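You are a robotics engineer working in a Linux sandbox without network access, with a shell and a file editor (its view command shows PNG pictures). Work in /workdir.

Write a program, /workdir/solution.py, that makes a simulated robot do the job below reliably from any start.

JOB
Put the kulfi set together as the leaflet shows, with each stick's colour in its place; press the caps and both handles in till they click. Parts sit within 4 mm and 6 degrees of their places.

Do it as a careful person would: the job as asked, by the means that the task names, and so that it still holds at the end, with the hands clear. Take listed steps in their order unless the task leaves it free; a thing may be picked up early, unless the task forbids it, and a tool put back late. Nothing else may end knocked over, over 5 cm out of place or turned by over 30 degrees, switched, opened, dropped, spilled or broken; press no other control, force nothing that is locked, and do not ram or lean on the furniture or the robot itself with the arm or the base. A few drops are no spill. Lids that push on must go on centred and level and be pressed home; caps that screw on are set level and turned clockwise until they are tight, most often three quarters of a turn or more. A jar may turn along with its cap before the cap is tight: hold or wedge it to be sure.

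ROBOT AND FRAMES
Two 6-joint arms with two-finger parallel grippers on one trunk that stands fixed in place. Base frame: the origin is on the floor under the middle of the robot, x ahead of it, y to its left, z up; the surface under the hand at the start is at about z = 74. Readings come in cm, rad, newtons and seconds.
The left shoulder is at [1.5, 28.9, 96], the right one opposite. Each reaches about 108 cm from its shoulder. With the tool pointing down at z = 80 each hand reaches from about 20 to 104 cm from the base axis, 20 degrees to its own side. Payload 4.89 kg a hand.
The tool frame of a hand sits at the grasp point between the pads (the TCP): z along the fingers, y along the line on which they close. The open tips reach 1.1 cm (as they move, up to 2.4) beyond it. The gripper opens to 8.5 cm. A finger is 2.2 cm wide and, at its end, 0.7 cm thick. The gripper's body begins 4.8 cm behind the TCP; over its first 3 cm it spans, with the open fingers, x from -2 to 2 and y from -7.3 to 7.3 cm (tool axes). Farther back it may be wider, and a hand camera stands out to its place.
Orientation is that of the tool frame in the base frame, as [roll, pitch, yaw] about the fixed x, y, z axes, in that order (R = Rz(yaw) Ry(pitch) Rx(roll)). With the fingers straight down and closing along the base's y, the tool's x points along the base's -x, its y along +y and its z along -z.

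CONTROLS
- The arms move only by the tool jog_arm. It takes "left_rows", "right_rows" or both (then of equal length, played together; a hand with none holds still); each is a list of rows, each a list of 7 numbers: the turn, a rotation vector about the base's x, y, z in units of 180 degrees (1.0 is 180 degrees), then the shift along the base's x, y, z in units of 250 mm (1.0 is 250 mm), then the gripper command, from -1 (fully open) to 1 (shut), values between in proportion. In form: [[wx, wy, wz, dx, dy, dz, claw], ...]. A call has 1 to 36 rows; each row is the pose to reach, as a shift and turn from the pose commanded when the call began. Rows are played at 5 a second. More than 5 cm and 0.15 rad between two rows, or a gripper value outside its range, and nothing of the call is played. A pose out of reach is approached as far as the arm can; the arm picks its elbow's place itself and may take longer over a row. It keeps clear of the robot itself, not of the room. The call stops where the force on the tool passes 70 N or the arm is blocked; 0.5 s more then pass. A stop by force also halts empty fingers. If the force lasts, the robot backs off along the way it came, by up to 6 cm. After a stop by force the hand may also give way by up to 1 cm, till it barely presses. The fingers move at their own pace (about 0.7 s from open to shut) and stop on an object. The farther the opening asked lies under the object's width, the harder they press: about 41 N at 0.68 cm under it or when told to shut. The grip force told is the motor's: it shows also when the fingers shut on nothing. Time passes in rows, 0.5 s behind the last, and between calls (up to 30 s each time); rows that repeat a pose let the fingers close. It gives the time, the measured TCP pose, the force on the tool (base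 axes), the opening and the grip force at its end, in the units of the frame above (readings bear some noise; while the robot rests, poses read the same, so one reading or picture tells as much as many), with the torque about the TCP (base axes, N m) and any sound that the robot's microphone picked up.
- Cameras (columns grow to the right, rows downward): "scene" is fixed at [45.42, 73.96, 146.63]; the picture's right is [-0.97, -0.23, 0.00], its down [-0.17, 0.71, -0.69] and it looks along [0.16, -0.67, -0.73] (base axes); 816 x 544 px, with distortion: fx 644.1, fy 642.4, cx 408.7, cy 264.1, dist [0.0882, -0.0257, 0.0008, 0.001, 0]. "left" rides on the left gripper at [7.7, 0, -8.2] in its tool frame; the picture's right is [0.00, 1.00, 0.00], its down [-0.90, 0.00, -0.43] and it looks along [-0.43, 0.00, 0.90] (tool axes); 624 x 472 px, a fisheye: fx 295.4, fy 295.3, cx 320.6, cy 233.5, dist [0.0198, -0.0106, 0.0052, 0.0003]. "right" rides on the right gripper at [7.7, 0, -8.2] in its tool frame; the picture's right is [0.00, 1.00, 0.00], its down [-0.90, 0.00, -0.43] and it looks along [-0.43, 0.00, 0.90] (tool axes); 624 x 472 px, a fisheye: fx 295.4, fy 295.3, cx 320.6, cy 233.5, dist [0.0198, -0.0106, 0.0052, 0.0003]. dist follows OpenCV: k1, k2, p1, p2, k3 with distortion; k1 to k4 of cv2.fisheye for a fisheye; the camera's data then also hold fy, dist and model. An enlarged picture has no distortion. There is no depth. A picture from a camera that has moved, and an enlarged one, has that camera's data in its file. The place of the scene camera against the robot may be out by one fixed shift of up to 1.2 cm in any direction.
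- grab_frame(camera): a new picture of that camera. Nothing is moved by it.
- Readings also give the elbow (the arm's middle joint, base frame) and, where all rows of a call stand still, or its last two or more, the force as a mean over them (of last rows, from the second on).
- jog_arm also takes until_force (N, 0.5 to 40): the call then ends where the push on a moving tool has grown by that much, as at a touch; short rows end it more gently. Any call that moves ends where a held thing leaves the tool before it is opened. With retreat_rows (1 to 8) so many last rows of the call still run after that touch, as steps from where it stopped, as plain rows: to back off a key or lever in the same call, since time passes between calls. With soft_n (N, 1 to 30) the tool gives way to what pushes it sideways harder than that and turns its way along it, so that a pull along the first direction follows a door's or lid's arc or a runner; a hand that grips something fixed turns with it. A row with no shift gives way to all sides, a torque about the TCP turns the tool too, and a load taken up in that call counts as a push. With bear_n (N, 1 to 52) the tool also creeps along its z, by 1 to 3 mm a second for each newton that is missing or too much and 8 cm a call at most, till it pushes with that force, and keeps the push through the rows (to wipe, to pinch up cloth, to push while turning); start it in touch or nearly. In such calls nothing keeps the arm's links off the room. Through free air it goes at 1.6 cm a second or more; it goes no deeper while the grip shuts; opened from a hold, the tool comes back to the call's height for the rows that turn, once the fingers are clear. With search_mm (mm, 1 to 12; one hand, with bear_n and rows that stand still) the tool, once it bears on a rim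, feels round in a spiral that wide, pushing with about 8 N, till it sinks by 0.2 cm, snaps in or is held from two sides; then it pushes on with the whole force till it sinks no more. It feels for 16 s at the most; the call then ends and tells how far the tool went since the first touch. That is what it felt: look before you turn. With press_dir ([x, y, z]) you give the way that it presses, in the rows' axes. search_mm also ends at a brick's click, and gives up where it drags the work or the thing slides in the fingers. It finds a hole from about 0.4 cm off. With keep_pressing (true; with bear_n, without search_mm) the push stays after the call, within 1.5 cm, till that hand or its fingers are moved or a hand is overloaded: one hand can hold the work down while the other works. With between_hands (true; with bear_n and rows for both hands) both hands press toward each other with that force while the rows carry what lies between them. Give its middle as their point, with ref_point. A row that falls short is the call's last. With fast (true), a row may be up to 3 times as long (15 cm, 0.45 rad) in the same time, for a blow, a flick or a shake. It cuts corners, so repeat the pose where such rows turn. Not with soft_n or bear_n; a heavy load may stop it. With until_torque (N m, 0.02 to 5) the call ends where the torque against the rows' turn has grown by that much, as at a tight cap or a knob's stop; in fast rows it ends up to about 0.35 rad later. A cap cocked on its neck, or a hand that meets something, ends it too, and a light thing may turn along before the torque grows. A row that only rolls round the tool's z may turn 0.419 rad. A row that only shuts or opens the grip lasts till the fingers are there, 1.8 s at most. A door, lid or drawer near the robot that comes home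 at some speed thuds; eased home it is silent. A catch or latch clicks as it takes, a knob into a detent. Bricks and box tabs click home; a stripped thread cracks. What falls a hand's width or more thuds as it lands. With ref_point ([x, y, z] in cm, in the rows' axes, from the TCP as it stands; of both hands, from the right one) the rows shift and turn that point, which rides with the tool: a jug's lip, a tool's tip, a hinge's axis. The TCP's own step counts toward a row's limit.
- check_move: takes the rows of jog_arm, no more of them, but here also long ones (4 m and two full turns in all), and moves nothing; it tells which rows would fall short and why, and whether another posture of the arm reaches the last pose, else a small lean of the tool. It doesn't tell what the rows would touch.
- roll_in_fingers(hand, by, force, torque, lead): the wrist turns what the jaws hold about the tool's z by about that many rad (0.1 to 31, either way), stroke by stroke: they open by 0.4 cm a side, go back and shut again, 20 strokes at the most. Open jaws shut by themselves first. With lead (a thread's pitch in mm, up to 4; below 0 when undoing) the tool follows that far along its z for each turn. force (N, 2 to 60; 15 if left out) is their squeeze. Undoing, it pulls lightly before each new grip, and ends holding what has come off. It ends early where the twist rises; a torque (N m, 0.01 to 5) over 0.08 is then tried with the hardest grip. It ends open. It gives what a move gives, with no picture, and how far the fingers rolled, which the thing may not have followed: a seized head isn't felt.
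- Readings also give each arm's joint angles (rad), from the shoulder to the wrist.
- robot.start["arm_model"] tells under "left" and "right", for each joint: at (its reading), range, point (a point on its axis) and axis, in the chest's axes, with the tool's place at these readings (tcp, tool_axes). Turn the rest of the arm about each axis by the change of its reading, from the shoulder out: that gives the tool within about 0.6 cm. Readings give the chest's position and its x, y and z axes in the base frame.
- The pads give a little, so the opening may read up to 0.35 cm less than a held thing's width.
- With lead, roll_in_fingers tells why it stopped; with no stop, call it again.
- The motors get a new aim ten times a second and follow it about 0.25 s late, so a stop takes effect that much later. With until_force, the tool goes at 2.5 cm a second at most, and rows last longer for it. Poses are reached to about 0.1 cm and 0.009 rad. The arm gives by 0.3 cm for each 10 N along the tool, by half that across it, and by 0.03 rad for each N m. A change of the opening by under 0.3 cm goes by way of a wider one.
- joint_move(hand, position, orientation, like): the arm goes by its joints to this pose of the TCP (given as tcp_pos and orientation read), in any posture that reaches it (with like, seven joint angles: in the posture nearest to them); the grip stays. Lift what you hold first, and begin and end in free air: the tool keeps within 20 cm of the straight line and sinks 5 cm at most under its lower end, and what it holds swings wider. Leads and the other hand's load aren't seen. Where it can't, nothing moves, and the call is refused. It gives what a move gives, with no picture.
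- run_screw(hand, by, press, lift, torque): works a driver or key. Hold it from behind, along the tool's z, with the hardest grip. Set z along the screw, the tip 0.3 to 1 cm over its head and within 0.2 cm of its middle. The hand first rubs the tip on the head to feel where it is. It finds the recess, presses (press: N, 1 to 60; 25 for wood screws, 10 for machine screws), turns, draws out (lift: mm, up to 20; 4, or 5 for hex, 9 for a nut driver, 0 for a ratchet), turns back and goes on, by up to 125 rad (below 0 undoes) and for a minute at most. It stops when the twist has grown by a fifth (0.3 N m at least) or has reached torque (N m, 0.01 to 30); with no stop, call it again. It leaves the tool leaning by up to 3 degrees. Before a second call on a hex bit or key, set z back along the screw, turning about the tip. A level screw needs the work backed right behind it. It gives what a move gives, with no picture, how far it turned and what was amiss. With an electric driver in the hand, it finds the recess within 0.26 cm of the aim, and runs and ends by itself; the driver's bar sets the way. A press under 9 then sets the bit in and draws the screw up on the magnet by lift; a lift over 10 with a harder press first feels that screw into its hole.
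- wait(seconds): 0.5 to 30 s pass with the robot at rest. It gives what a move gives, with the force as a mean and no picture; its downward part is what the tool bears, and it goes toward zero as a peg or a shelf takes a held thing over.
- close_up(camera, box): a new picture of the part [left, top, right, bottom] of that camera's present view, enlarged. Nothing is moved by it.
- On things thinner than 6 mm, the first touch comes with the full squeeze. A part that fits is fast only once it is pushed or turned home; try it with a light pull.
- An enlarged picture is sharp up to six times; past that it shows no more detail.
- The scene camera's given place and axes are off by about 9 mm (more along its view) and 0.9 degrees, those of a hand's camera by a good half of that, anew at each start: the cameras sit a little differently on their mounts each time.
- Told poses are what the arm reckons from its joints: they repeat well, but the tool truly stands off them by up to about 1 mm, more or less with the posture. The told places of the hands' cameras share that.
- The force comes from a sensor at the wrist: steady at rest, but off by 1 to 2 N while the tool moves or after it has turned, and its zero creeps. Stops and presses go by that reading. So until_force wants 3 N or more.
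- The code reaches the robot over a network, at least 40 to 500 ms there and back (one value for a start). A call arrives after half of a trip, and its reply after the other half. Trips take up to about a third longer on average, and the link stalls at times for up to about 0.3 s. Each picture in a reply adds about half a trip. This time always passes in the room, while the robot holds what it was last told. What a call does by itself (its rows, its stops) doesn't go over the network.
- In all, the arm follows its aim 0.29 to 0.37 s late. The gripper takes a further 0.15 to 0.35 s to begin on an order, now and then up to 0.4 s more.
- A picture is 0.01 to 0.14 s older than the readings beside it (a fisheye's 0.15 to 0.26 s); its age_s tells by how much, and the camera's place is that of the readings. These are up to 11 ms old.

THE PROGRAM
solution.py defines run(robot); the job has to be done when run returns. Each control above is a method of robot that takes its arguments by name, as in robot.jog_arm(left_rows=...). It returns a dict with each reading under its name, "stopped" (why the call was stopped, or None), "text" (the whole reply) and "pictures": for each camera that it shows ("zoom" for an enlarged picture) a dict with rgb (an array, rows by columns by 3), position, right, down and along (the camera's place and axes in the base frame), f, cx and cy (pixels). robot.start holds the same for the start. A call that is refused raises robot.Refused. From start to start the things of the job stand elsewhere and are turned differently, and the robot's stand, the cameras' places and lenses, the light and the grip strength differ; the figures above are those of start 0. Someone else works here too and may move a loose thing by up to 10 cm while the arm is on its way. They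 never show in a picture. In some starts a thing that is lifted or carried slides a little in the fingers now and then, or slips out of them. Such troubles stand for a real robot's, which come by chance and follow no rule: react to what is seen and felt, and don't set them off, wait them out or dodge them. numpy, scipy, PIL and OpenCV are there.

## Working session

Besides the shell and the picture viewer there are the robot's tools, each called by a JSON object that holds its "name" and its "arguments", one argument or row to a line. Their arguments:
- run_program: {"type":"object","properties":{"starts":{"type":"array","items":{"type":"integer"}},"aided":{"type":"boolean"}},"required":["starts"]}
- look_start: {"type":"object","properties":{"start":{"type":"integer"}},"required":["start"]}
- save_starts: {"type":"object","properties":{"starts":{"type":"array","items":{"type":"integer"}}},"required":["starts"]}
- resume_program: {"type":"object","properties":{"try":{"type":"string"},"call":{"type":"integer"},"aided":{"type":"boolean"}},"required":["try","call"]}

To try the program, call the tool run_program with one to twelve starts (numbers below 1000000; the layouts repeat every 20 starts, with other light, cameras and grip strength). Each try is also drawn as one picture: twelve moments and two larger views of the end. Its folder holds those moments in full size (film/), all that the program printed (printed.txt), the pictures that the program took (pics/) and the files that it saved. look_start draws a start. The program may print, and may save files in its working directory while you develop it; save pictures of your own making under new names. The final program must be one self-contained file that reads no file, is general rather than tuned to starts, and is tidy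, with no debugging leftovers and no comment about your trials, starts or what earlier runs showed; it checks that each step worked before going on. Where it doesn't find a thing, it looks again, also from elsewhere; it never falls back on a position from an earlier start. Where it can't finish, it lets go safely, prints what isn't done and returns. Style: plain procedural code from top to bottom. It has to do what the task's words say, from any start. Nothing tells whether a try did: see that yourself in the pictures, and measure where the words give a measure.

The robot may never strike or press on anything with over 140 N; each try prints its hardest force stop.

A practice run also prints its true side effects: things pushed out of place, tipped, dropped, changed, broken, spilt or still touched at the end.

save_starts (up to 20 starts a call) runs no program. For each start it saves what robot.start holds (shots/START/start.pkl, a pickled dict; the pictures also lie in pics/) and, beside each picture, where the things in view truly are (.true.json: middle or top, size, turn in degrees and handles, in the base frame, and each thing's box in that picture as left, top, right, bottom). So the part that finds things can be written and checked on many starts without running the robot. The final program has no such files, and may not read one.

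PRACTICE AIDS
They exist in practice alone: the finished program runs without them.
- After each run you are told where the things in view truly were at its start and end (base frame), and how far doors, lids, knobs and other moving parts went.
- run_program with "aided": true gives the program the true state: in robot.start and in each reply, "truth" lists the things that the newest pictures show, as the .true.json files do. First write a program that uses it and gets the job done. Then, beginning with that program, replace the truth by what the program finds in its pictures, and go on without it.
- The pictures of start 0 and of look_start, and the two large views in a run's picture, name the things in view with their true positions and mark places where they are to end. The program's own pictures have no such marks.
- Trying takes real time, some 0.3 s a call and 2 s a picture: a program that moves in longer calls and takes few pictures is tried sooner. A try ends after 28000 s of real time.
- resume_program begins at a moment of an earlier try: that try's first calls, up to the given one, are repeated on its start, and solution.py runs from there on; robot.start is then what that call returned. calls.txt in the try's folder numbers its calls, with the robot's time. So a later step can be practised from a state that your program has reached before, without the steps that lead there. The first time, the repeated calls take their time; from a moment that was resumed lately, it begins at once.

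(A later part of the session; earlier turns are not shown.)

```bash
cd /workdir && cat src/d_survey.py src/e_pick.py
```

```text
# ---------------------------------------------------------------- keeping clear

def body_points(kind, where):
    rings = [circle(a + (b - a) * s, radius_a + (radius_b - radius_a) * s, int(8 + 8 * radius_b), b - a)
             for a, b, radius_a, radius_b in RODS[kind] for s in np.linspace(0, 1, 2 + int(np.linalg.norm(b - a) / 0.8))]
    return placed(np.vstack(rings), *where)[:, :3]


def leaflet_points():
    left, right, low, high = LEAFLET_EDGES
    sheet = np.array([(x, y, 0.0) for x in np.linspace(left, right, 28) for y in np.linspace(low, high, 21)])
    return S["leaflet"][0] + sheet @ S["leaflet"][1].T


def obstacles(without=None):
    """Points on everything that the gripper must not touch."""
    clouds = [body_points(thing["kind"], thing["where"]) for thing in S["things"] if thing is not without]
    clouds += [body_points(kind, where) for kind, where in seated_parts()]
    clouds += [circle(place + UP * 3.2, 0.7, 10)[:, :3] for place in S["holders"]]
    rims = [rectangle(np.array(TRAY_HALF) - inset, z) for inset, z in ((0.0, TRAY_RIM), (0.4, TRAY_RIM), (0.9, 0.8))]
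    clouds += [placed(np.vstack(rims), at_height(tray, S["table"]), rot(UP * tray[2]))[:, :3] for tray in S["trays"].values()]
    stand = [rectangle(np.array(PLATE_HALF) - inset, PLATE_Z) for inset in np.arange(0, 6.1, 1.0)]
    stand += [rectangle(BASE_HALF, SEAT_Z), segment(*[np.array([x, -BASE_HALF[1], 2.4]) for x in (-3, 3)])]
    stand += [circle(np.array([x, y, SOCKET_Z]), 0.7, 10) for x in (-SOCKET_X, SOCKET_X) for y in (-SOCKET_Y, SOCKET_Y)]
    clouds.append(at_height(Y * S["edge"], S["table"]) + grid(X, np.arange(30, 112, 2.0), UP, np.arange(0, 28, 3.0)))
    return np.vstack(clouds + [on_stand(np.vstack(stand)[:, :3]), leaflet_points()])


def clearance(tool, width, cloud):
    """The least distance between the points and the room that the gripper takes up on its way in along its axis."""
    local = (cloud - tool[0]) @ tool[1]
    local = local[np.hypot(local[:, 0], local[:, 1]) < 14]
    local[:, 1] = np.abs(local[:, 1])
    inner, tip = width / 2, finger_reach(width)
    boxes = ((-1.1, 1.1, inner, inner + 0.7, tip), (-1.1, 1.1, inner, inner + 1.4, tip - 0.55),
             (-1.9, 1.9, -1, inner + 1.6, tip - 3.6), (-1.4, 1.4, -1, inner + 3.5, tip - 4.3),
             (-1.4, 1.4, -1, inner / 2 + 5.2, -3.8), (-1.4, 1.4, -1, 6.6 + 0.12 * width, -5.3),
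             (-5.5, 10.1, -1, 1.7, -8.3), (-3.9, 3.9, -1, 3.9, -10.1), (-7.0, 7.0, -1, 7.0, -18.0))
    least = 5.0
    for x0, x1, y0, y1, z1 in boxes if len(local) else ():
        outside = np.column_stack([np.maximum(x0 - local[:, 0], local[:, 0] - x1),
                                   np.maximum(y0 - local[:, 1], local[:, 1] - y1), local[:, 2] - z1])
        least = min(least, (np.linalg.norm(np.maximum(outside, 0), axis=1) + np.minimum(outside.max(axis=1), 0)).min())
    return least


def hang(hand, axes):
    """How far the fingers, the wrist or the load reach below the TCP with the tool turned this way."""
    load, bare = S["load"][hand], max(2.8, 11 * (1 - axes[2, 2] ** 2))
    if load is None:
        return bare
    return max(bare, -body_points(load["kind"], compose((np.zeros(3), axes), load["hold"]))[:, 2].min())


def tallest():
    """The height of the highest part on the table or the stand."""
    if max(S["filled"]) == 3:
        return S["table"] + BOSS_Z + STICK_LENGTH - STICK_SHAFT
    return S["table"] + SEAT_Z + HANDLE_HEIGHT + HANDLE_GRIP_RADIUS


def safe_height(hand, axes):
    return tallest() + 1.5 + hang(hand, axes)


def route(hand, goal):
    """Waypoints to the goal that pass over everything on the table and in front of the leaflet."""
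    place, axes = pose(hand)
    height = max(safe_height(hand, axes), safe_height(hand, goal[1]))
    start, end = at_height(place, max(place[2], height)), at_height(goal[0], max(goal[0][2], height))
    way = [(start, axes)] if start[2] > place[2] + 0.3 else []
    if S["leaflet"] is not None:
        sheet = leaflet_points()
        sheet = sheet[sheet[:, 2] > min(start[2], end[2]) - hang(hand, axes) - 2]
        line = np.linspace(start, end, 12)[1:-1]
        if len(sheet) and np.linalg.norm(line[:, None, :2] - sheet[:, :2], axis=2).min() < 9:
            near, far = sorted((start, end), key=lambda point: point[0])
            way.append((np.array([near[0], far[1], far[2]]), axes if far is start else goal[1]))
    return way + ([(end, goal[1])] if end[2] > goal[0][2] + 0.3 else []) + [goal]


def travel(**goals):
    return move({hand: route(hand, goal) for hand, goal in goals.items()})


def rest_pose(hand):
    return np.array([np.clip(S["stand"][0] - 8, 45, 65), 42.0 if hand == "left" else -30.0, S["table"] + 33]), DOWN


def make_room(hand):
    """Sends the other hand to its own side, unless it is there."""
    other = OTHER[hand]
    if SIDE[other] * (pose(other)[0][1] - rest_pose(other)[0][1]) < -3:
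        travel(**{other: rest_pose(other)})


# ---------------------------------------------------------------- the first look round

def begin(robot):
    S.clear()
    S.update(robot=robot, reply=robot.start, clicks=0, table=74.0, stand=np.array([60.0, 0.0, 0.0]), leaflet=None,
             filled=[0] * 6, handles=[], things=[], trays={}, holders=[], mount={}, width={}, load={}, lens={}, camera={})
    S["edge"] = shoulder("right")[1] - 16
    for hand in OTHER:
        lens = robot.start["pictures"][hand]
        S["lens"][hand], S["mount"][hand], S["width"][hand], S["load"][hand] = lens, np.zeros(6), FULL_OPENING, None
        S["camera"][hand] = compose(inverse(pose(hand)), (np.array(lens["position"], float), camera_axes(lens)))


def locate_stand(hand, picture):
    """Finds the stand anywhere on the table, but for which way round it is."""
    for x, y in ((0, 0), (55, 0), (68, 0), (60, 15), (60, -12), (45, 0)):
        if x:
            travel(**{hand: (np.array([x, y, S["table"] + 34]), DOWN)})
            picture = wide_view(hand)
        stand, _, share = search_stand(picture, np.array([65.0, 0.0, 0.0]), 30, np.arange(0, np.pi, 0.05), 2.0)
        if share > 0.55:
            S["stand"] = np.array([*stand[:2], S["stand"][2] + wrap(stand[2] - S["stand"][2], np.pi)])
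            return True
    return False


def stand_views(hand):
    """Pictures of the stand from above, from the front and from both sides."""
    pictures = []
    wishes = (((0, -20, 29), (0, -10, 29), (0, 0, 29), (0, 10, 29)), ((75, 0, 27), (60, 10, 27), (45, 20, 27)),
              ((0, 25, 34), (0, 15, 34)), ((-75, 0, 31), (-60, 10, 31), (-45, 20, 31)))
    for choices in wishes:
        centre = on_stand(np.zeros(3), PLATE_Z)
        poses = [viewpoint(hand, centre, distance, down(np.radians(yaw * SIDE[hand]), np.radians(lean)))
                 for yaw, lean, distance in choices]
        poses = [goal for goal in poses if in_reach(hand, goal)]
        if poses:
            travel(**{hand: poses[0]})
            pictures.append(close_view(hand, centre, 14))
    return pictures


def calibrate(hand):
    """Works out how the hand's camera sits on it. Returns the pictures, or None if the stand is not to be seen."""
    for _ in range(3):
        pictures = stand_views(hand)
        mount, stand, rise, shares = fit_mount(pictures, hand, S["stand"])
        if len(pictures) > 2 and min(shares) > 0.6 and np.abs(mount[:3]).max() < 2.0:
            S["mount"][hand], S["stand"] = mount, stand
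            S["table"] += rise
            return [mounted(picture, mount) for picture in pictures]
        if not locate_stand(hand, wide_view(hand)):
            break
    return None


def settle_label(hand, pictures):
    """Turns the stand's frame so that its label is on the -y side."""
    votes = sum(map(label_votes, pictures))
    for side, lean in ((1, 0.0), (-1, 0.0), (1, 0.3), (-1, 0.3)):
        if abs(votes) >= 1:
            break
        yaw = np.clip(wrap(S["stand"][2] - side * np.pi / 2), -1.8, 1.8)
        label = on_stand(Y * side * BASE_HALF[1], 1.5)
        goal = viewpoint(hand, label, 32, down(yaw, lean))
        if in_reach(hand, goal):
            travel(**{hand: goal})
            votes += label_votes(close_view(hand, label, 8))
    if votes < 0:
        S["stand"][2] = wrap(S["stand"][2] + np.pi)
    return abs(votes) >= 0.5


def read_leaflet(hand):
    """Reads the colour for each hole, in two enlarged pictures that must agree."""
    for ahead, side in ((26, -10), (26, 4), (26, -22), (36, -10), (18, -10), (26, 20), (36, 8), (36, -26)):
        target = np.array([S["stand"][0] + ahead, S["stand"][1] + side, S["table"] + 6])
        place = np.array([min(target[0] - 27, S["stand"][0], 76), target[1], S["table"] + 28])
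        travel(**{hand: (place, down(0.0, np.arctan2(target[0] - place[0], 26) - 0.35))})
        first = find_plan(close_view(hand, target, 16))
        second = first and find_plan(close_view(hand, first[1][0], 9))
        if second and second[0] == first[0]:
            S["plan"], S["leaflet"] = second
            return True
    return False


def remember(found, picture):
    """Takes things into the list; of two sightings of one thing the nearer and clearer one is kept."""
    for thing in found:
        thing["merit"] = thing["share"] / np.linalg.norm(thing["where"][0] - picture["eye"])
        same = [old for old in S["things"] if old["kind"] == thing["kind"] and gap(old["where"][0], thing["where"][0]) < 2]
        if all(old["merit"] < thing["merit"] for old in same):
            forget(*same)
            S["things"].append(thing)
            for x in {"stick": [0.0], "handle": [-SOCKET_Y, SOCKET_Y]}.get(thing["kind"], []):
                place = thing["where"][0] + thing["where"][1][:, 0] * x
                S["holders"] = [old for old in S["holders"] if gap(old, place) > 1.5] + [place]


def forget(*things):
    S["things"] = [old for old in S["things"] if not any(old is thing for thing in things)]


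def on_stand_area(point, margin=0.0):
    origin, axes = stand_frame()
    return np.all(np.abs((point - origin) @ axes)[:2] < np.array(BASE_HALF) + margin)


def on_leaflet(picture, point):
    origin, axes = S["leaflet"]
    eye, point = (picture["eye"] - origin) @ axes, (point - origin) @ axes
    x, y, _ = eye + (point - eye) * eye[2] / (eye[2] - point[2] + 1e-9)
    left, right, low, high = LEAFLET_EDGES
    return point[2] < 0 and left < x < right and low < y < high


def find_things(picture, kind, centre, half):
    finder = {"mould": find_moulds, "cap": find_caps, "stick": find_sticks, "handle": find_handles}[kind]
    return [thing for thing in finder(picture, centre, half)
            if not on_stand_area(thing["where"][0]) and not on_leaflet(picture, thing["where"][0])
            and (kind == "cap" or floor_at(thing["where"][0]) > S["table"] or len(S["trays"]) < 2)]


def survey(hand, round_number=0):
    """Looks over the hand's side of the table and lists the parts that are there."""
    kinds = ("mould",) if hand == "left" else ("cap", "stick", "handle")
    forget(*[thing for thing in S["things"] if thing["kind"] in kinds])
    offset = 5 * heading(2.4 * round_number) * (round_number > 0)

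    def view_from(x, y):
        goal = np.array([np.clip(x, 45, 82), y, S["table"] + 30]) + offset, DOWN
        while not in_reach(hand, goal):
            goal = shifted(goal, unit(rest_pose(hand)[0] - goal[0]))
        travel(**{hand: goal})
        return wide_view(hand)

    pictures = [view_from(S["stand"][0] + 3, SIDE[hand] * 31)]
    tray = find_tray(pictures[0], pictures[0]["eye"] + X * 7, 22)
    if tray is not None:
        S["trays"][hand] = tray
        if hand == "right":
            S["edge"] = find_edge(pictures[0], tray)
    x, y = S["trays"].get(hand, pose(hand)[0])[:2]
    spots = ((x - 5, y - 4), (x + 5, y + 4)) if hand == "left" else \
        ((x - 5, y + 5), (x - 5, y - 7), (x + 12, y), (S["stand"][0] - 2, S["stand"][1] - 4))
    pictures += [view_from(*spot) for spot in spots]
    for picture in pictures:
        for kind in kinds:
            centre, half = (picture["eye"] + X * 10, 36) if kind == "cap" else (picture["eye"] + X * 3, 20)
            remember(find_things(picture, kind, centre, half), picture)


def still_needed(kind):
    if kind == "handle":
        return 2 - len(S["handles"])
    return sum(filled <= LAYERS.index(kind) for filled in S["filled"])


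def take_stock(hand, kinds):
    """Surveys until every part that is still needed has been seen, three times at the most."""
    for round_number in range(3):
        survey(hand, round_number)
        if all(sum(thing["kind"] == kind for thing in S["things"]) >= still_needed(kind) for kind in kinds):
            break


def look_round():
    """Calibrates both cameras on the stand, reads the leaflet and lists the parts. Returns what failed, or None."""
    if not locate_stand("left", adopt(S["robot"].start["pictures"]["left"], "left")):
        return "the stand was not found"
    make_room("left")
    if not calibrate("left"):
        return "the left camera could not be checked against the stand"
    left_table = S["table"]
    travel(left=rest_pose("left"))
    pictures = calibrate("right")
    if not pictures:
        return "the right camera could not be checked against the stand"
    S["table"] = (S["table"] + left_table) / 2
    if not settle_label("right", pictures):
        return "the stand's label was not found"
    if not read_leaflet("right"):
        return "the leaflet could not be read"
    take_stock("right", ("cap", "stick", "handle"))
    take_stock("left", ("mould",))
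    return None


# ---------------------------------------------------------------- taking hold
# A load is a dict of its kind, its pose in the tool's frame (hold) and the opening at which it is held.

# Where the pads meet a part (height in its frame), how far beyond the TCP, the opening before and the part's width.
# A mould is picked up by its tip and passed on to be held by its rim.
GRIPS = {"tip": (2.2, 1.0, 5.0, 2.95), "mould": (8.2, 0.5, 6.0, 4.0), "cap": (0.6, 1.85, 6.5, 4.8),
         "stick": (9.1, 1.0, 3.0, 1.33), "handle": (HANDLE_HEIGHT, 1.0, 3.5, 1.37)}


def grip_of(hand, kind):
    return GRIPS["tip" if (hand, kind) == ("left", "mould") else kind]


def slants(kind):
    """The ways (lean, roll) in which the tool may stand slanted on a part."""
    rolls = (0.0, 0.15, -0.15, 0.3, -0.3, 0.45, -0.45) if kind == "handle" else (0.0,)
    return [(lean, roll) for lean in (0.0, 0.15, 0.3, 0.45, 0.6) for roll in rolls if np.hypot(lean, roll) < 0.61]


def nearby(cloud, point):
    return cloud[np.hypot(*(cloud - point)[:, :2].T) < 28]


def pose_cost(hand, tool, above, width, cloud):
    """How awkward a tool pose is, reached from the pose above: near other things, far rolled or slanted."""
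    if not in_reach(hand, tool) or not in_reach(hand, above):
        return np.inf
    tilt, yaw = swing_and_yaw(tool[1])
    room = clearance(tool, width, cloud)
    return 3 * max(0, 1.0 - room) + 25 * max(0, 0.25 - room) + 0.3 * abs(yaw - bearing(tool[0] - shoulder(hand))) \
        + 2.5 * np.linalg.norm(tilt)


def yaws_for(hand, kind, where):
    if kind == "handle":
        return [yaw for yaw in bearing(where[1][:, 0]) + np.pi * np.arange(-2, 3) if abs(yaw) < 3.1]
    return [yaw for yaw in bearing(where[0] - shoulder(hand)) + 0.13 * np.arange(-19, 20) if abs(yaw) < 3.0]


def hover_over(hand, tool):
    """The pose on the tool's own axis from which the camera looks at what it is about to grip."""
    return backed(tool, max(8.0, (safe_height(hand, tool[1]) - tool[0][2]) / -tool[1][2, 2]))


def grasp_pose(hand, kind, where, axes):
    height, depth = grip_of(hand, kind)[:2]
    raised = 1.1 * abs(axes[2, 0]) if kind == "cap" else 0.0
    return where[0] + where[1][:, 2] * height - axes[:, 2] * depth + UP * raised, axes


def choose_grasp(hand, thing, slant_costs):
    """The cost of the handiest grasp of the thing, counting what its slant costs later, and the tool's axes for it."""
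    kind, where = thing["kind"], thing["where"]
    cloud = nearby(obstacles(without=thing), where[0])
    best = np.inf, None
    for slant, later in sorted(slant_costs.items(), key=lambda item: item[1]):
        if later + 2.5 * np.hypot(*slant) < best[0]:
            for yaw in yaws_for(hand, kind, where):
                tool = grasp_pose(hand, kind, where, down(yaw, *slant))
                cost = later + pose_cost(hand, tool, hover_over(hand, tool), grip_of(hand, kind)[2], cloud)
                if cost < best[0] and in_reach(hand, (at_height(tool[0], tool[0][2] + 16), tool[1])):
                    best = cost, tool[1]
    return best


def squared(kind, hold):
    """The hold with the part's x axis, which its symmetry leaves free, nearest to the tool's -x."""
    x = -X if kind != "handle" else -hold[1][:, 0] * np.sign(hold[1][0, 0])
    return hold[0], frame(hold[1][:, 2], x)


def centred(hand, kind, hold):
    """The hold as the pads make it: the part midway between them, with its round side flat against them."""
    height = grip_of(hand, kind)[0]
    middle = (hold[0] + hold[1][:, 2] * height) * [1, 0, 1]
    along = hold[1][:, 0 if kind == "handle" else 2]
    axes = rot(swing(along, unit(along * [1, 0, 1]))) @ hold[1]
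    return middle - axes[:, 2] * height, axes


def take(hand, kind, where, width):
    """Shuts the fingers on a part of this width; returns whether it is held."""
    grip(hand, max(0.0, width - 1.1))
    if abs(opening(hand) - width) > 0.45:
        return False
    hold = squared(kind, centred(hand, kind, compose(inverse(pose(hand)), where)))
    S["load"][hand] = {"kind": kind, "hold": hold, "width": opening(hand)}
    return True


def holding(hand):
    """Whether the hand still has its load; one that has gone is struck off."""
    load = S["load"][hand]
    if load is not None and opening(hand) < load["width"] - 0.7:
        S["load"][hand] = None
    return S["load"][hand] is not None


def let_go(hand, spare=1.0):
    grip(hand, min(FULL_OPENING, opening(hand) + spare))
    S["load"][hand] = None


def look_again(hand, thing):
    """The thing as it is seen from close by, where it was or near there; None if it has gone."""
    kind, place = thing["kind"], thing["where"][0]
    middle = place + thing["where"][1][:, 2] * grip_of(hand, kind)[0]
    forget(thing)
    for half in (2.5, 12.0):
        picture = close_view(hand, middle, 6.0) if half < 5 else wide_view(hand)
        found = [new for new in find_things(picture, kind, place, half) if new.get("colour") == thing.get("colour")
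                 and all(gap(old["where"][0], new["where"][0]) > 2 for old in S["things"] if old["kind"] == kind)]
        if found:
            new = min(found, key=lambda new: gap(new["where"][0], place))
            remember([new], picture)
            return new
    return None


def pick_up(hand, thing, slant_costs):
    """Takes a part from where it stands and lifts it; returns whether it is held."""
    kind = thing["kind"]
    _, _, before, width = grip_of(hand, kind)
    for _ in range(4):
        axes = choose_grasp(hand, thing, slant_costs)[1]
        if axes is None:
            break
        S["width"][hand] = before
        travel(**{hand: hover_over(hand, grasp_pose(hand, kind, thing["where"], axes))})
        expected, thing = thing, look_again(hand, thing)
        if thing is None:
            return False
        if gap(thing["where"][0], expected["where"][0]) > 1.0:
            continue
        if kind == "handle":
            axes = rot(UP * wrap(bearing(thing["where"][1][:, 0]) - bearing(expected["where"][1][:, 0]), np.pi)) @ axes
        tool = grasp_pose(hand, kind, thing["where"], axes)
        go(hand, hover_over(hand, tool), backed(tool, 6.0), step=2.5)
        blocked = go(hand, tool, step=0.5, until_force=6) and np.linalg.norm(pose(hand)[0] - tool[0]) > 0.3
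        if not blocked and take(hand, kind, thing["where"], width):
            forget(thing)
            go(hand, shifted(tool, UP * 4.5), step=1.5)
            return holding(hand)
        grip(hand, before)
        go(hand, hover_over(hand, tool), step=2.5)
    forget(thing)
    return False


def fetch(hand, kind, colour, slant_costs):
    """Gets a part of this kind into the hand, looking the table over again if none is known."""
    for round_number in range(1, 5):
        for _ in range(6):
            things = [thing for thing in S["things"] if thing["kind"] == kind and thing.get("colour") == colour]
            if not things:
                break
            if pick_up(hand, min(things, key=lambda thing: choose_grasp(hand, thing, slant_costs)[0]), slant_costs):
                return True
        make_room(hand)
        S["width"][hand] = FULL_OPENING
        survey(hand, round_number)
    return False


def view_load(hand):
    """An enlarged picture of the load and of what lies just beyond it."""
    load = S["load"][hand]
    where = compose(pose(hand), load["hold"])
    height, radius = {"mould": (6.0, 6.0), "cap": (0.0, 5.5), "stick": (6.0, 6.0), "handle": (8.0, 8.0)}[load["kind"]]
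    return close_view(hand, where[0] + where[1][:, 2] * height, radius)


def measure_hold(hand, pictures):
    """Measures how the load sits in the fingers, where it may have slid; returns the share of it that agrees."""
    load, own = S["load"][hand], pictures[0]["hand"] == hand
    kind, hold, pivot = load["kind"], load["hold"], grip_of(hand, load["kind"])[0]
    pictures = [riding_with(hand, picture) for picture in pictures]
    across, step, rolls, turns = 0.15, 0.09, (0.0,), np.arange(-0.3, 0.301, 0.03)
    turn = {"mould": (0.03, 0.05, 0), "cap": (0.02, 0.04, 0), "stick": (0.01, 0.04, 0), "handle": (0.002, 0.002, 0)}[kind]
    if not own:
        across, turn = 0.2, (0.05, 0.05, 0)
    if kind == "handle" and own:
        turns = (0.0,)
    elif kind == "handle":
        step, rolls, turns = 0.15, np.arange(-0.3, 0.301, 0.025), np.arange(-0.15, 0.151, 0.05)
    best = fit_part(pictures, kind, hold, (0.2, across, 0.1), turn, (0.4, 0.25, 0.15, 0.1), pivot=pivot)
    if best[1] < 0.85:
        poses = [turned(hold, hold[1][1] * angle + X * roll, pivot) for angle in turns for roll in rolls]
        shifts = grid(X, np.arange(-1.5, 1.51, step), UP, np.arange(-3, 3.01, step))
        bar = best[1] + 0.06
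        for start in search_part(pictures, kind, poses, shifts, 5):
            other = fit_part(pictures, kind, start, (0.4, across, 0.4), turn, (0.2, 0.15, 0.1, 0.06, 0.06), pivot=pivot)
            if other[1] > bar:
                best, bar = other, other[1]
    if best[1] > 0.4:
        load["hold"] = squared(kind, best[0] if own or kind != "handle" else centred(hand, kind, best[0]))
    return best[1]


def show_load():
    """Holds the right hand's load before the left camera, turned two ways, and measures how it is held."""
    place, pictures = np.array([58.0, -6.0, S["table"] + 36]), []
    for yaw in sorted((-0.8, 0.8), key=lambda yaw: abs(yaw - swing_and_yaw(pose("right")[1])[1])):
        middle = place + down(yaw) @ (S["load"]["right"]["hold"][0] + 6 * S["load"]["right"]["hold"][1][:, 2])
        travel(right=(place, down(yaw)), left=viewpoint("left", middle, 28, down(-np.pi / 2, 0.8)))
        pictures.append(close_view("left", middle, 10.0))
    travel(left=rest_pose("left"))
    return measure_hold("right", pictures)


def hand_over(lean):
    """Passes a mould from the left hand, which has its tip, to the right, which takes it by the rim with this lean."""
    way = heading(-0.96)
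    middle = np.array([58.0, 0.0, S["table"] + 28])
    giver = middle - 4 * way, frame(way, np.cross(way, UP))

    def taker(where):
        return grasp_pose("right", "mould", where, frame(where[1][:, 2], -UP) @ down(0.0, lean))

    standby = backed(taker((middle - 5.2 * way, frame(way, UP))), 11.5)
    S["width"]["right"] = GRIPS["mould"][2]
    travel(right=(standby[0], down(-0.5)))
    travel(left=giver, right=standby)
    for _ in range(3):
        if not holding("left"):
            break
        measure_hold("left", [close_view("right", middle + 2 * way, 6.5)])
        where = compose(pose("left"), S["load"]["left"]["hold"])
        tool = taker(where)
        go("right", backed(tool, 4.5), step=2.5)
        blocked = go("right", tool, step=0.5, until_force=5) and np.linalg.norm(pose("right")[0] - tool[0]) > 0.4
        if not blocked and take("right", "mould", where, GRIPS["mould"][3]):
            let_go("left", 2.5)
            break
        grip("right", GRIPS["mould"][2])
        go("right", standby)
    go("left", backed(giver, 9.0))
    move({"left": [rest_pose("left")], "right": [(pose("right")[0], down(-0.3, lean))]})
    return holding("right")
```

```bash
cd /workdir && cat src/f_place.py src/z_run.py dev/hooks.py dev/trace_names.txt dev/run_handle.py
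```

```text
# ---------------------------------------------------------------- putting parts in their places

# How far above its seat a part first meets the set, and by how much it may end above the seat.
ENTRY = {"mould": PLATE_Z - SEAT_Z, "cap": RIM_Z - CAP_Z, "stick": STICK_SHAFT, "handle": SOCKET_Z - SEAT_Z}
SLACK = {"mould": 0.45, "cap": 0.15, "stick": 0.35, "handle": 0.15}


def tool_for(hand, place, yaw):
    """The tool pose that has the load upright at this place."""
    return compose((place, rot(UP * yaw)), inverse(S["load"][hand]["hold"]))


def choose_yaw(hand, kind, index, hold, spare=0.0):
    """The cost of putting in a part that is held this way, and the best turn about its axis for that."""
    where = seat(kind, index)
    cloud = nearby(obstacles(), where[0])
    rise = max(ENTRY[kind] + 3.5, tallest() + 1.5 - where[0][2]) + spare

    def cost(yaw):
        tool = compose((where[0], rot(UP * yaw)), inverse(hold))
        return pose_cost(hand, tool, shifted(tool, UP * rise), GRIPS[kind][3] + 0.9, cloud)

    return min((cost(yaw), yaw) for yaw in yaws_for(hand, kind, where))


def slant_costs(kind, index):
    """For each slant of the right hand's grasp, what it costs to put the part in."""
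    origin = np.zeros(3), np.eye(3)
    return {slant: choose_yaw("right", kind, index, inverse(grasp_pose("right", kind, origin, down(0.0, *slant))), 3.0)[0]
            for slant in slants(kind)}


def track_stand(hand, picture):
    """Checks in a picture that the stand is where it was, and follows it if it isn't; returns whether it was."""
    stand, _, share = fit_stand(picture, S["stand"], (0.4, 0.25, 0.15, 0.1))
    if share > 0.45:
        S["stand"] = stand
        return True
    centre = on_stand(np.zeros(3), PLATE_Z)
    for lean in (0.0, 0.3):
        travel(**{hand: viewpoint(hand, centre + X * 6, 42, down(0.0, lean))})
        stand, _, share = search_stand(wide_view(hand), centre, 14, S["stand"][2] + np.arange(-0.8, 0.81, 0.04))
        if share > 0.45:
            S["stand"] = stand
            break
    return False


def fit_ring(picture, centre, rings, reaches, hidden, loose=0.0):
    """The middle of level rings (height above centre, radius) in a picture, and the share of them that agrees."""
    outline = np.vstack([circle(UP * z, radius, int(20 + 14 * radius)) for z, radius in rings])
    x, share = fit_one(picture, lambda x: placed(outline, centre + x, np.eye(3)), np.zeros(3), reaches,
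                       [0.3, 0.3, loose], lambda x, points: hidden(points))
    return centre + x, share


def find_seat(picture, kind, index, place):
    """The seat's place, measured on the very hole, rim, bore or socket that takes the part, and how well it shows."""
    def hidden(points):
        return hidden_by_load(picture, points, 0.08)

    if kind == "handle":
        sockets = [on_stand([SOCKET_X * (2 * index - 1), y, SOCKET_Z]) for y in (-SOCKET_Y, SOCKET_Y)]
        socket = min(sockets, key=lambda point: gap(point, picture["eye"]))
        centre = socket + place - seat(kind, index)[0]
        rings = [(0.0, SOCKET_RADIUS)]
    else:
        centre = at_height(place, S["table"] + {"mould": PLATE_Z, "cap": RIM_Z, "stick": BOSS_Z}[kind])
        rings = {"mould": [(0.0, HOLE_RADIUS)], "cap": [(0.0, MOULD_MOUTH_RADIUS)],
                 "stick": [(0.0, CAP_BOSS_RADIUS), (-0.2, 0.28), (CAP_FACE - CAP_HEIGHT, CAP_RADIUS)]}[kind]
    found, share = fit_ring(picture, centre, rings, (0.35, 0.2, 0.1, 0.08), hidden)
    return place + (found - centre) * (share > 0.35), share


def load_height(hand, place):
    return compose(pose(hand), S["load"][hand]["hold"])[0][2] - place[2]


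def insert(hand, place, yaw, feel):
    """Lowers the load into its seat; returns how far above the seat it ends and whether it clicked."""
    kind, clicks = S["load"][hand]["kind"], S["clicks"]

    def lower(height, step, force):
        return go(hand, tool_for(hand, place + UP * height, yaw), step=step, until_force=force)

    go(hand, tool_for(hand, place + UP * (ENTRY[kind] + 0.6), yaw), step=1.5)
    if not lower(max(0.0, ENTRY[kind] - 0.8), 0.15, 5):
        if ENTRY[kind] < 2 or not lower(0.8, 0.45, 7):
            lower(-0.5, 0.15, 5)
    elif feel and holding(hand) and load_height(hand, place) > ENTRY[kind] - 0.5:
        jog(**{hand + "_rows": [[0.0] * 6 + [claw(hand)]] * 3}, bear_n=8, search_mm=4, press_dir=[0, 0, -1])
        place = at_height(compose(pose(hand), S["load"][hand]["hold"])[0], place[2])
    for force in (8, 12):
        if kind in ("cap", "handle") and S["clicks"] == clicks and holding(hand) and load_height(hand, place) < 0.55:
            lower(-0.7, 0.1, force)
    return load_height(hand, place), S["clicks"] > clicks


def put_in(hand, index):
    """Puts the load into its place on the stand and lets it go there; returns whether that worked."""
    kind = S["load"][hand]["kind"]
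    for attempt in range(6):
        if kind == "handle":
            show_load()
        cost, yaw = choose_yaw(hand, kind, index, S["load"][hand]["hold"])
        if cost == np.inf:
            return False
        place = seat(kind, index)[0]
        aside = heading(yaw) * 2.5 + UP * 5.0 if kind == "cap" else UP * 3.0
        travel(**{hand: tool_for(hand, place + UP * ENTRY[kind] + aside, yaw)})
        if not holding(hand):
            return False
        if not track_stand(hand, close_view(hand, place + UP * ENTRY[kind], 13.0)):
            continue
        if kind == "handle":
            yaw += wrap(bearing(seat(kind, index)[1][:, 0]) - yaw, np.pi)
        place = seat(kind, index)[0]
        for height in (None, 1.2)[:1 if kind in ("mould", "cap") else 2]:
            if height:
                go(hand, tool_for(hand, place + UP * (ENTRY[kind] + height), yaw), step=1.5)
            picture = view_load(hand)
            measure_hold(hand, [picture])
            place, _ = find_seat(picture, kind, index, place)
        if not holding(hand):
            return False
        height, clicked = insert(hand, place, yaw, attempt > 0)
        if not holding(hand):
            return False
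        if clicked or (height < SLACK[kind] and kind in ("mould", "stick")):
            let_go(hand, 0.9)
            go(hand, backed(pose(hand), 8.0), step=2.5)
            return True
        go(hand, shifted(pose(hand), UP * (ENTRY[kind] + 1.5 - height)), step=1.0)
    return False


def check_seated(hand, kind, index):
    """Whether a picture shows the part upright in its place."""
    where = seat(kind, index)
    top = {"mould": MOULD_LENGTH, "cap": CAP_FACE, "stick": 8.0, "handle": HANDLE_HEIGHT}[kind]
    above = S["table"] + {"mould": PLATE_Z + 0.3, "cap": CAP_Z - 0.3, "stick": BOSS_Z, "handle": SOCKET_Z + 0.3}[kind]
    picture = close_view(hand, where[0] + UP * top, 6.0)
    seen, share = fit_part([picture], kind, where, (0.3, 0.3, 0.2), (0.02, 0.02, 0), (0.4, 0.25, 0.15, 0.1), above, top)
    return share, seen[0] + seen[1][:, 2] * top - where[0] - UP * top, seen[1][:, 2]


def fit_next(kind, index):
    """Brings one part to its place on the stand; returns whether it is there."""
    colour = S["plan"][index] if kind == "stick" else None
    for _ in range(5):
        costs = slant_costs(kind, index)
        if kind == "mould":
            if not holding("left") and not fetch("left", kind, None, {(lean, 0.0): 0.0 for lean in (0.0, 0.15, 0.3)}):
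                return False
            if not hand_over(min(costs, key=costs.get)[0]):
                continue
        elif not fetch("right", kind, colour, costs):
            return False
        if put_in("right", index):
            check_seated("right", kind, index)
            return True
        if holding("right"):
            return False
    return False


def assemble():
    """Does the leaflet's steps in their order. Returns what is not done, or None."""
    for kind in LAYERS:
        for index in sorted(range(len(HOLES)), key=lambda k: -gap(seat(kind, k)[0], shoulder("right"))):
            if not fit_next(kind, index):
                return f"the {kind} of hole {index + 1} and all later steps"
            S["filled"][index] += 1
    for end in (0, 1):
        if not fit_next("handle", end):
            return f"{2 - end} of the handles"
        S["handles"].append(end)
    return None


def run(robot):
    begin(robot)
    try:
        failure = look_round() or assemble()
    except RuntimeError as error:
        failure = f"the rest of the set, as {error}"
    travel(left=rest_pose("left"), right=rest_pose("right"))
    print("Not done: " + failure if failure else "The kulfi set is put together.")


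import pickle as _pk, copy as _cp, time as _tm, traceback as _tb, inspect as _in
np.set_printoptions(precision=2, suppress=True, linewidth=170)
_LOG = []; _OUT = []; _CALLS = [0]
def _t(): return '[%.0f #%d]' % (S['reply']['time_s'], _CALLS[0])
def log(*a):
    _OUT.append(_t() + ' ' + ' '.join(map(str, a))); open('trace.txt', 'a').write(_OUT[-1] + '\n')
def _state(): return {k: _cp.deepcopy(v) for k, v in S.items() if k not in ('robot', 'reply', 'lens')}
_adopt = adopt
def adopt(picture, hand):
    p = _adopt(picture, hand)
    who = [f.function for f in _in.stack()[1:5]]
    _LOG.append(dict(pic={k: v for k, v in p.items() if k not in ('rgb', 'tone')}, S=_state(), who=who, time=S['reply']['time_s'], call=_CALLS[0],
                     reply={k: v for k, v in S['reply'].items() if k not in ('pictures', 'text', 'arm_model')}, sig=int(p['rgb'][::7, ::7].sum())))
    p['n'] = len(_LOG) - 1
    return p
_jog = jog
def jog(**a):
    r = _jog(**a)
    extra = [l for l in r['text'].split('\n') if not l.startswith(('left_', 'right_', 'chest', 'time_s', 'left joints', 'right joints', 'truth'))]
    extra = [e for e in extra if not any(w in e for w in ('as much as was asked', 'so far'))]
    h = 'right' if 'right_rows' in a else 'left'
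    if extra or r['stopped']: log('JOG', h, r[h + '_tcp_pos'], 'F', r[h + '_ft_force'], 'o', r[h + '_opening'], [e[:220] for e in extra])
    return r
def _short(v):
        if 'rgb' in v: return '<pic %s>' % v.get('n')
        return '{' + ' '.join(_short(x) for k, x in v.items() if k != 'merit') + '}'
    if isinstance(v, np.ndarray) and v.shape == (3, 3): return 'z%s' % np.round(v[:, 2], 3).tolist()
    if isinstance(v, np.ndarray): return str(np.round(v, 3 if abs(v).max() < 2 else 2).tolist()) if v.size < 11 else 'arr'
    if isinstance(v, (list, tuple)): return '(' + ' '.join(map(_short, v)) + ')'
    if isinstance(v, (float, np.floating)): return '%.2f' % v
    return str(v)
def _trace(name):
    f = globals()[name]
    def g(*a, **k):
        r = f(*a, **k)
        more = _short(S['load'][a[0]]) if name in ('measure_hold', 'take') else _short(S['stand']) if name == 'track_stand' else \
            [(t['kind'][0] + t.get('colour', ' ')[0], *t['where'][0][:2].round(1).tolist()) for t in S['things']] if name == 'survey' else ''
        log(name, _short(a), '->', _short(r), more); return r
    globals()[name] = g
for _n in open_trace.split():
    if _n in globals(): _trace(_n)
class _Count:
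    def __init__(self, robot): self._r = robot; self.start = robot.start; self.Refused = robot.Refused
    def __getattr__(self, name):
        f = getattr(self._r, name)
        def g(**k):
            _CALLS[0] += 1
            return f(**k)
        return g
_run = run
def run(robot):
    t0 = _tm.time(); c0 = _tm.process_time()
    try: _run(_Count(robot))
    except Exception: print('CRASH', _tb.format_exc()[-900:])
    _pk.dump(dict(log=_LOG, S=_state(), arm=robot.start.get('arm_model')), open('log.pkl', 'wb'))
    print('END sim %.0f real %.0f cpu %.0f pics %d' % (S['reply']['time_s'], _tm.time() - t0, _tm.process_time() - c0, len(_LOG)), S.get('filled'), S.get('handles'))
_path = path
def path(start, waypoints, step, turn):
    poses = _path(start, waypoints, step, turn)
    return poses
_rows = rows_from
def rows_from(hand, start, poses):
    worst = min(spare_reach(hand, q) for q in poses)
    if worst < -0.7: log('REACH', hand, round(worst, 1), [q[0].round(1).tolist() for q in poses if spare_reach(hand, q) == worst][:1], [f.function for f in _in.stack()[3:6]])
    return _rows(hand, start, poses)
fit_mount find_plan find_tray survey look_again take pick_up measure_hold hand_over track_stand find_seat insert put_in check_seated fit_next


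def assemble():
    for end in (0, 1):
        if not fit_next("handle", end):
            return f"{2 - end} of the handles"
        S["handles"].append(end)
    return None
```

```bash
cd /workdir && sed -n 288,322p src/a_base.py; cat dev/off.py dev/ed.py tr.sh; ls; ls runs 2>/dev/null | tail -30
```

```text
        + [picture["cx"], picture["cy"]]


def rays(picture, pixels):
    flat = (np.atleast_2d(pixels) - [picture["cx"], picture["cy"]]) / [picture["f"], picture.get("fy", picture["f"])]
    if picture.get("model") != "fisheye":
        return unit(np.column_stack([flat, np.ones(len(flat))])) @ picture["axes"].T
    angle = radius = np.linalg.norm(flat, axis=1)
    for _ in range(6):
        angle = radius / np.polyval([*picture["dist"][::-1], 1.0], angle ** 2)
    return np.column_stack([unit(flat) * np.sin(angle)[:, None], np.cos(angle)]) @ picture["axes"].T


def on_level(picture, pixels, z):
    way = rays(picture, pixels)
    return picture["eye"] + way * ((z - picture["eye"][2]) / np.minimum(way[:, 2], -1e-3))[:, None]


def camera_at(hand, tool):
    """The hand's wide camera as it stands with the tool at this pose."""
    place, axes = S["camera"][hand]
    told = tool[0] + tool[1] @ place, tool[1] @ axes
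    return mounted({**S["lens"][hand], "told": told}, S["mount"][hand])


def wide_view(hand):
    return adopt(S["robot"].grab_frame(camera=hand)["pictures"][hand], hand)


def close_view(hand, centre, radius):
    """An enlarged picture of the ball with this centre and radius."""
    camera = camera_at(hand, pose(hand))
    height, width = camera["rgb"].shape[:2]
    half = camera["f"] * np.arctan2(radius, np.linalg.norm(centre - camera["eye"]))
    half = np.clip(half, 40, height * 0.4)
import sys,pickle,json,glob,time,os
import numpy as np, cv2
from PIL import Image
sys.path.insert(0,'/workdir/dev'); import mont
np.set_printoptions(precision=3,suppress=True,linewidth=160)
for f in sorted(glob.glob('/workdir/src/[a-y]_*.py')): exec(compile(open(f).read(),f,'exec'))
class FakeRobot: pass
def init(start):
    r=FakeRobot(); r.start=start
    S.clear(); S.update(robot=r,reply=start,mount={h:np.zeros(6) for h in OTHER},table=74.0,filled=[0]*6,load={h:None for h in OTHER},handles=[],trays={})
def shots(s):
    d=pickle.load(open(f'/workdir/shots/{s}/start.pkl','rb')); init(d)
    T={}
    for c in ['scene','left','right']:
        for t in json.load(open(f'/workdir/shots/{s}/pics/000_{c}.true.json'))['things']: T[(t['name'],tuple(t['centre']))]=t
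    return d,list(T.values())
def draw(p,P,col=(0,255,0),img=None,r=1):
    im=(p['rgb'] if img is None else img).copy()
    if len(P):
        for u in project(p,np.array(P)[:,:3]):
            if np.all(abs(u)<5000): cv2.circle(im,(int(round(u[0])),int(round(u[1]))),r,col,-1)
    return im
def show(ims,cols,scale=1.0,labels=None,out='/workdir/v/a.jpg'): mont.mont(ims,out,cols,scale,labels)
def load(run):
    d=f'/workdir/runs/{run}' if not run.startswith('/') else run
    D=pickle.load(open(d+'/log.pkl','rb')); files={}
    for f in sorted(glob.glob(d+'/pics/*.png')):
        files[int(np.array(Image.open(f).convert('RGB'))[::7,::7].sum())]=f
    for l in D['log']: l['file']=files.get(l['sig'])
    return D['log']
def pic(l):
    r=FakeRobot(); r.start=pickle.load(open('/workdir/shots/0/start.pkl','rb'))
    S.clear(); S.update(__import__('copy').deepcopy(l['S'])); S['robot']=r; S['reply']=r.start
    rgb=np.array(Image.open(l['file']).convert('RGB')); tone=np.sqrt(rgb.astype(np.float32)+8)*16
    S['reply']={**S['reply'],**l['reply']}
    return {'tools':{h:pose(h) for h in OTHER},'widths':{h:opening(h) for h in OTHER},**l['pic'],'rgb':rgb,'tone':cv2.GaussianBlur(tone,(0,0),0.8)}

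def big(p,k=2):
    b={**p,'rgb':cv2.resize(p['rgb'],None,fx=k,fy=k,interpolation=cv2.INTER_CUBIC),'f':p['f']*k,'cx':p['cx']*k+(k-1)/2,'cy':p['cy']*k+(k-1)/2}
    if 'fy' in b: b['fy']*=k
    return b
def over(p,kind,w,k=1,gam=0.7):
    o=part_outline(kind,w,p['eye']); o=o[in_sight(p,o[:,:3],kind,w,-np.inf)]; b=big(p,k)
    return draw(b,o,img=np.clip((b['rgb']/255.)**gam*255,0,255).astype(np.uint8))
def sub(p,old,new):
    p='/workdir/src/'+p; s=open(p).read(); assert old in s,(p,old[:70]); open(p,'w').write(s.replace(old,new))
def between(p,a,b,new):
    p='/workdir/src/'+p; s=open(p).read(); i=s.index(a); j=s.index(b,i) if b else len(s); open(p,'w').write(s[:i]+new+s[j:])
A,B,C,D,E,F='a_base.py','b_stand.py','c_find.py','d_survey.py','e_pick.py','f_place.py'
#!/bin/bash
# tr.sh run from to [width]
awk -v a=$2 -v b=$3 '{t=substr($1,2)+0; if(t>=a&&t<=b) print}' /workdir/runs/$1/trace.txt | sed -e 's/, /,/g; s/right/R/g; s/left/L/g; s/z\[0.0,0.0,-\?1.0\]//g' | cut -c1-${4:-200}
build.sh
dev
mont.py
pics
runs
shots
solution.py
src
start0
tr.sh
v
002_start0
003_start0
004_start0
005_start0
006_start0
007_start1
007_start4
007_start7
008_start0
008_start1
008_start4
009_start0
009_start1
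009_start4
009_start7
010_start0
010_start1
010_start17
010_start2
010_start4
010_start7
011_start0
011_start2
011_start9
012_start0
012_start17
012_start2
012_start4
012_start9
```

```bash
cd /workdir && grep -n "^def visible" -A 32 src/a_base.py; for r in 010_start0 010_start2 012_start0 012_start17; do echo == $r; grep -h "JOG" runs/$r/trace.txt | grep -i -E "pop|snap|click|thud|heard" | tail -8 | cut -c1-260; done
```

```text
343:def visible(picture, points, margin=0.12):
344-    """Which points lie in the picture and are not hidden by a gripper."""
345-    height, width = picture["rgb"].shape[:2]
346-    pixels = project(picture, points)
347-    seen = np.all((pixels > 4) & (pixels < [width - 5, height - 5]), axis=1)
348-    seen &= unit(points - picture["eye"]) @ picture["axes"][:, 2] > 0.42
349-    for hand, (place, axes) in picture["tools"].items():
350-        if np.linalg.norm(place - picture["eye"]) > 38:
351-            continue
352-        eye, local = (picture["eye"] - place) @ axes, (points - place) @ axes
353-        inner, tip = picture["widths"][hand] / 2, finger_reach(picture["widths"][hand])
354-        for low, high in (((-1.1, inner, tip - 4.0), (1.1, inner + 1.4, tip)),
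355-                          ((-1.9, inner - 0.1, -9.0), (1.9, inner + 3.6, tip - 3.6)),
356-                          ((-2.0, 0.0, -9.0), (2.0, 7.5, -4.7))):
357-            for mirror in ([1, 1, 1], [1, -1, 1]):
358-                seen &= ~in_box(eye * mirror, local * mirror, np.array(low) - margin, np.array(high) + margin)
359-    return seen
360-
361-
362-def sample(image, pixels):
363-    shape = pixels.shape[:-1]
364-    flat = pixels.reshape(-1, 2)
365-    return np.stack([map_coordinates(image[..., k], flat.T[::-1], order=1, mode="nearest", output=np.float32)
366-                     for k in range(image.shape[2])], axis=-1).reshape(*shape, -1)
367-
368-
369-def hsv(rgb):
370-    """Hue in degrees from -60 to 300, saturation and value from 0 to 1."""
371-    rgb = np.asarray(rgb, np.float32)
372-    out = cv2.cvtColor(rgb.reshape(1, -1, 3) / 255, cv2.COLOR_RGB2HSV).reshape(rgb.shape)
373-    return (out[..., 0] + 60) % 360 - 60, out[..., 1], out[..., 2]
374-
375-
== 010_start0
[442 #198] JOG right [62.65, 9.36, 85.66] F [-0.1, -0.2, 1.1] o 4.82 ['heard: snap']
[474 #213] JOG right [62.74, 2.99, 85.62] F [0.0, 0.0, 0.7] o 4.82 ['heard: snap']
[505 #228] JOG right [55.01, 9.18, 85.62] F [-0.2, -0.9, 1.2] o 4.72 ['heard: snap']
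[539 #243] JOG right [62.99, -3.35, 85.71] F [0.2, 0.2, 0.5] o 4.82 ['heard: snap']
[573 #258] JOG right [55.25, 2.88, 85.66] F [-0.1, 0.0, 0.7] o 4.82 ['heard: snap']
[605 #272] JOG right [55.09, -4.08, 85.91] F [-0.9, -1.8, 3.4] o 4.82 ['heard: snap']
== 010_start2
[380 #198] JOG right [71.57, 9.63, 85.65] F [1.1, -1.8, 1.1] o 4.72 ['heard: snap']
[408 #213] JOG right [65.33, 10.04, 85.61] F [0.0, 0.1, 1.3] o 4.84 ['heard: snap']
[434 #229] JOG right [71.07, 1.98, 85.63] F [1.0, 0.5, 1.2] o 4.8 ['heard: snap']
[460 #244] JOG right [58.85, 10.71, 85.6] F [0.7, 0.6, 0.6] o 4.84 ['heard: snap']
[485 #259] JOG right [64.74, 2.67, 85.61] F [0.4, 0.5, 1.1] o 4.84 ['heard: snap']
[513 #273] JOG right [58.29, 3.12, 85.89] F [-0.5, -0.2, 1.8] o 4.72 ['heard: snap']
[775 #426] JOG right [75.59, 6.04, 92.34] F [3.2, 4.5, 1.7] o 1.36 ['heard: pop']
== 012_start0
[114 #56] JOG right [58.59, 13.8, 87.19] F [-0.8, 0.6, 0.8] o 1.37 ['heard: snap']
[115 #57] JOG right [58.61, 13.69, 87.19] F [-0.6, 0.2, -0.1] o 2.3 ['heard: pop']
[198 #92] JOG right [59.14, -8.29, 87.27] F [0.6, 0.5, 1.3] o 1.37 ['heard: snap']
== 012_start17
[112 #68] JOG right [77.79, 9.65, 87.2] F [-0.4, 0.1, 0.6] o 1.32 ['the right tool went since the first touch: [-0.03, 0.09, -0.08]', 'heard: snap', 'stopped in row 3 (right hand): it sank and bears again, or is held from two sides; the commanded pose is now t
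[153 #91] JOG right [76.63, -12.18, 87.23] F [1.6, 0.3, 0.8] o 1.36 ['heard: snap']
```

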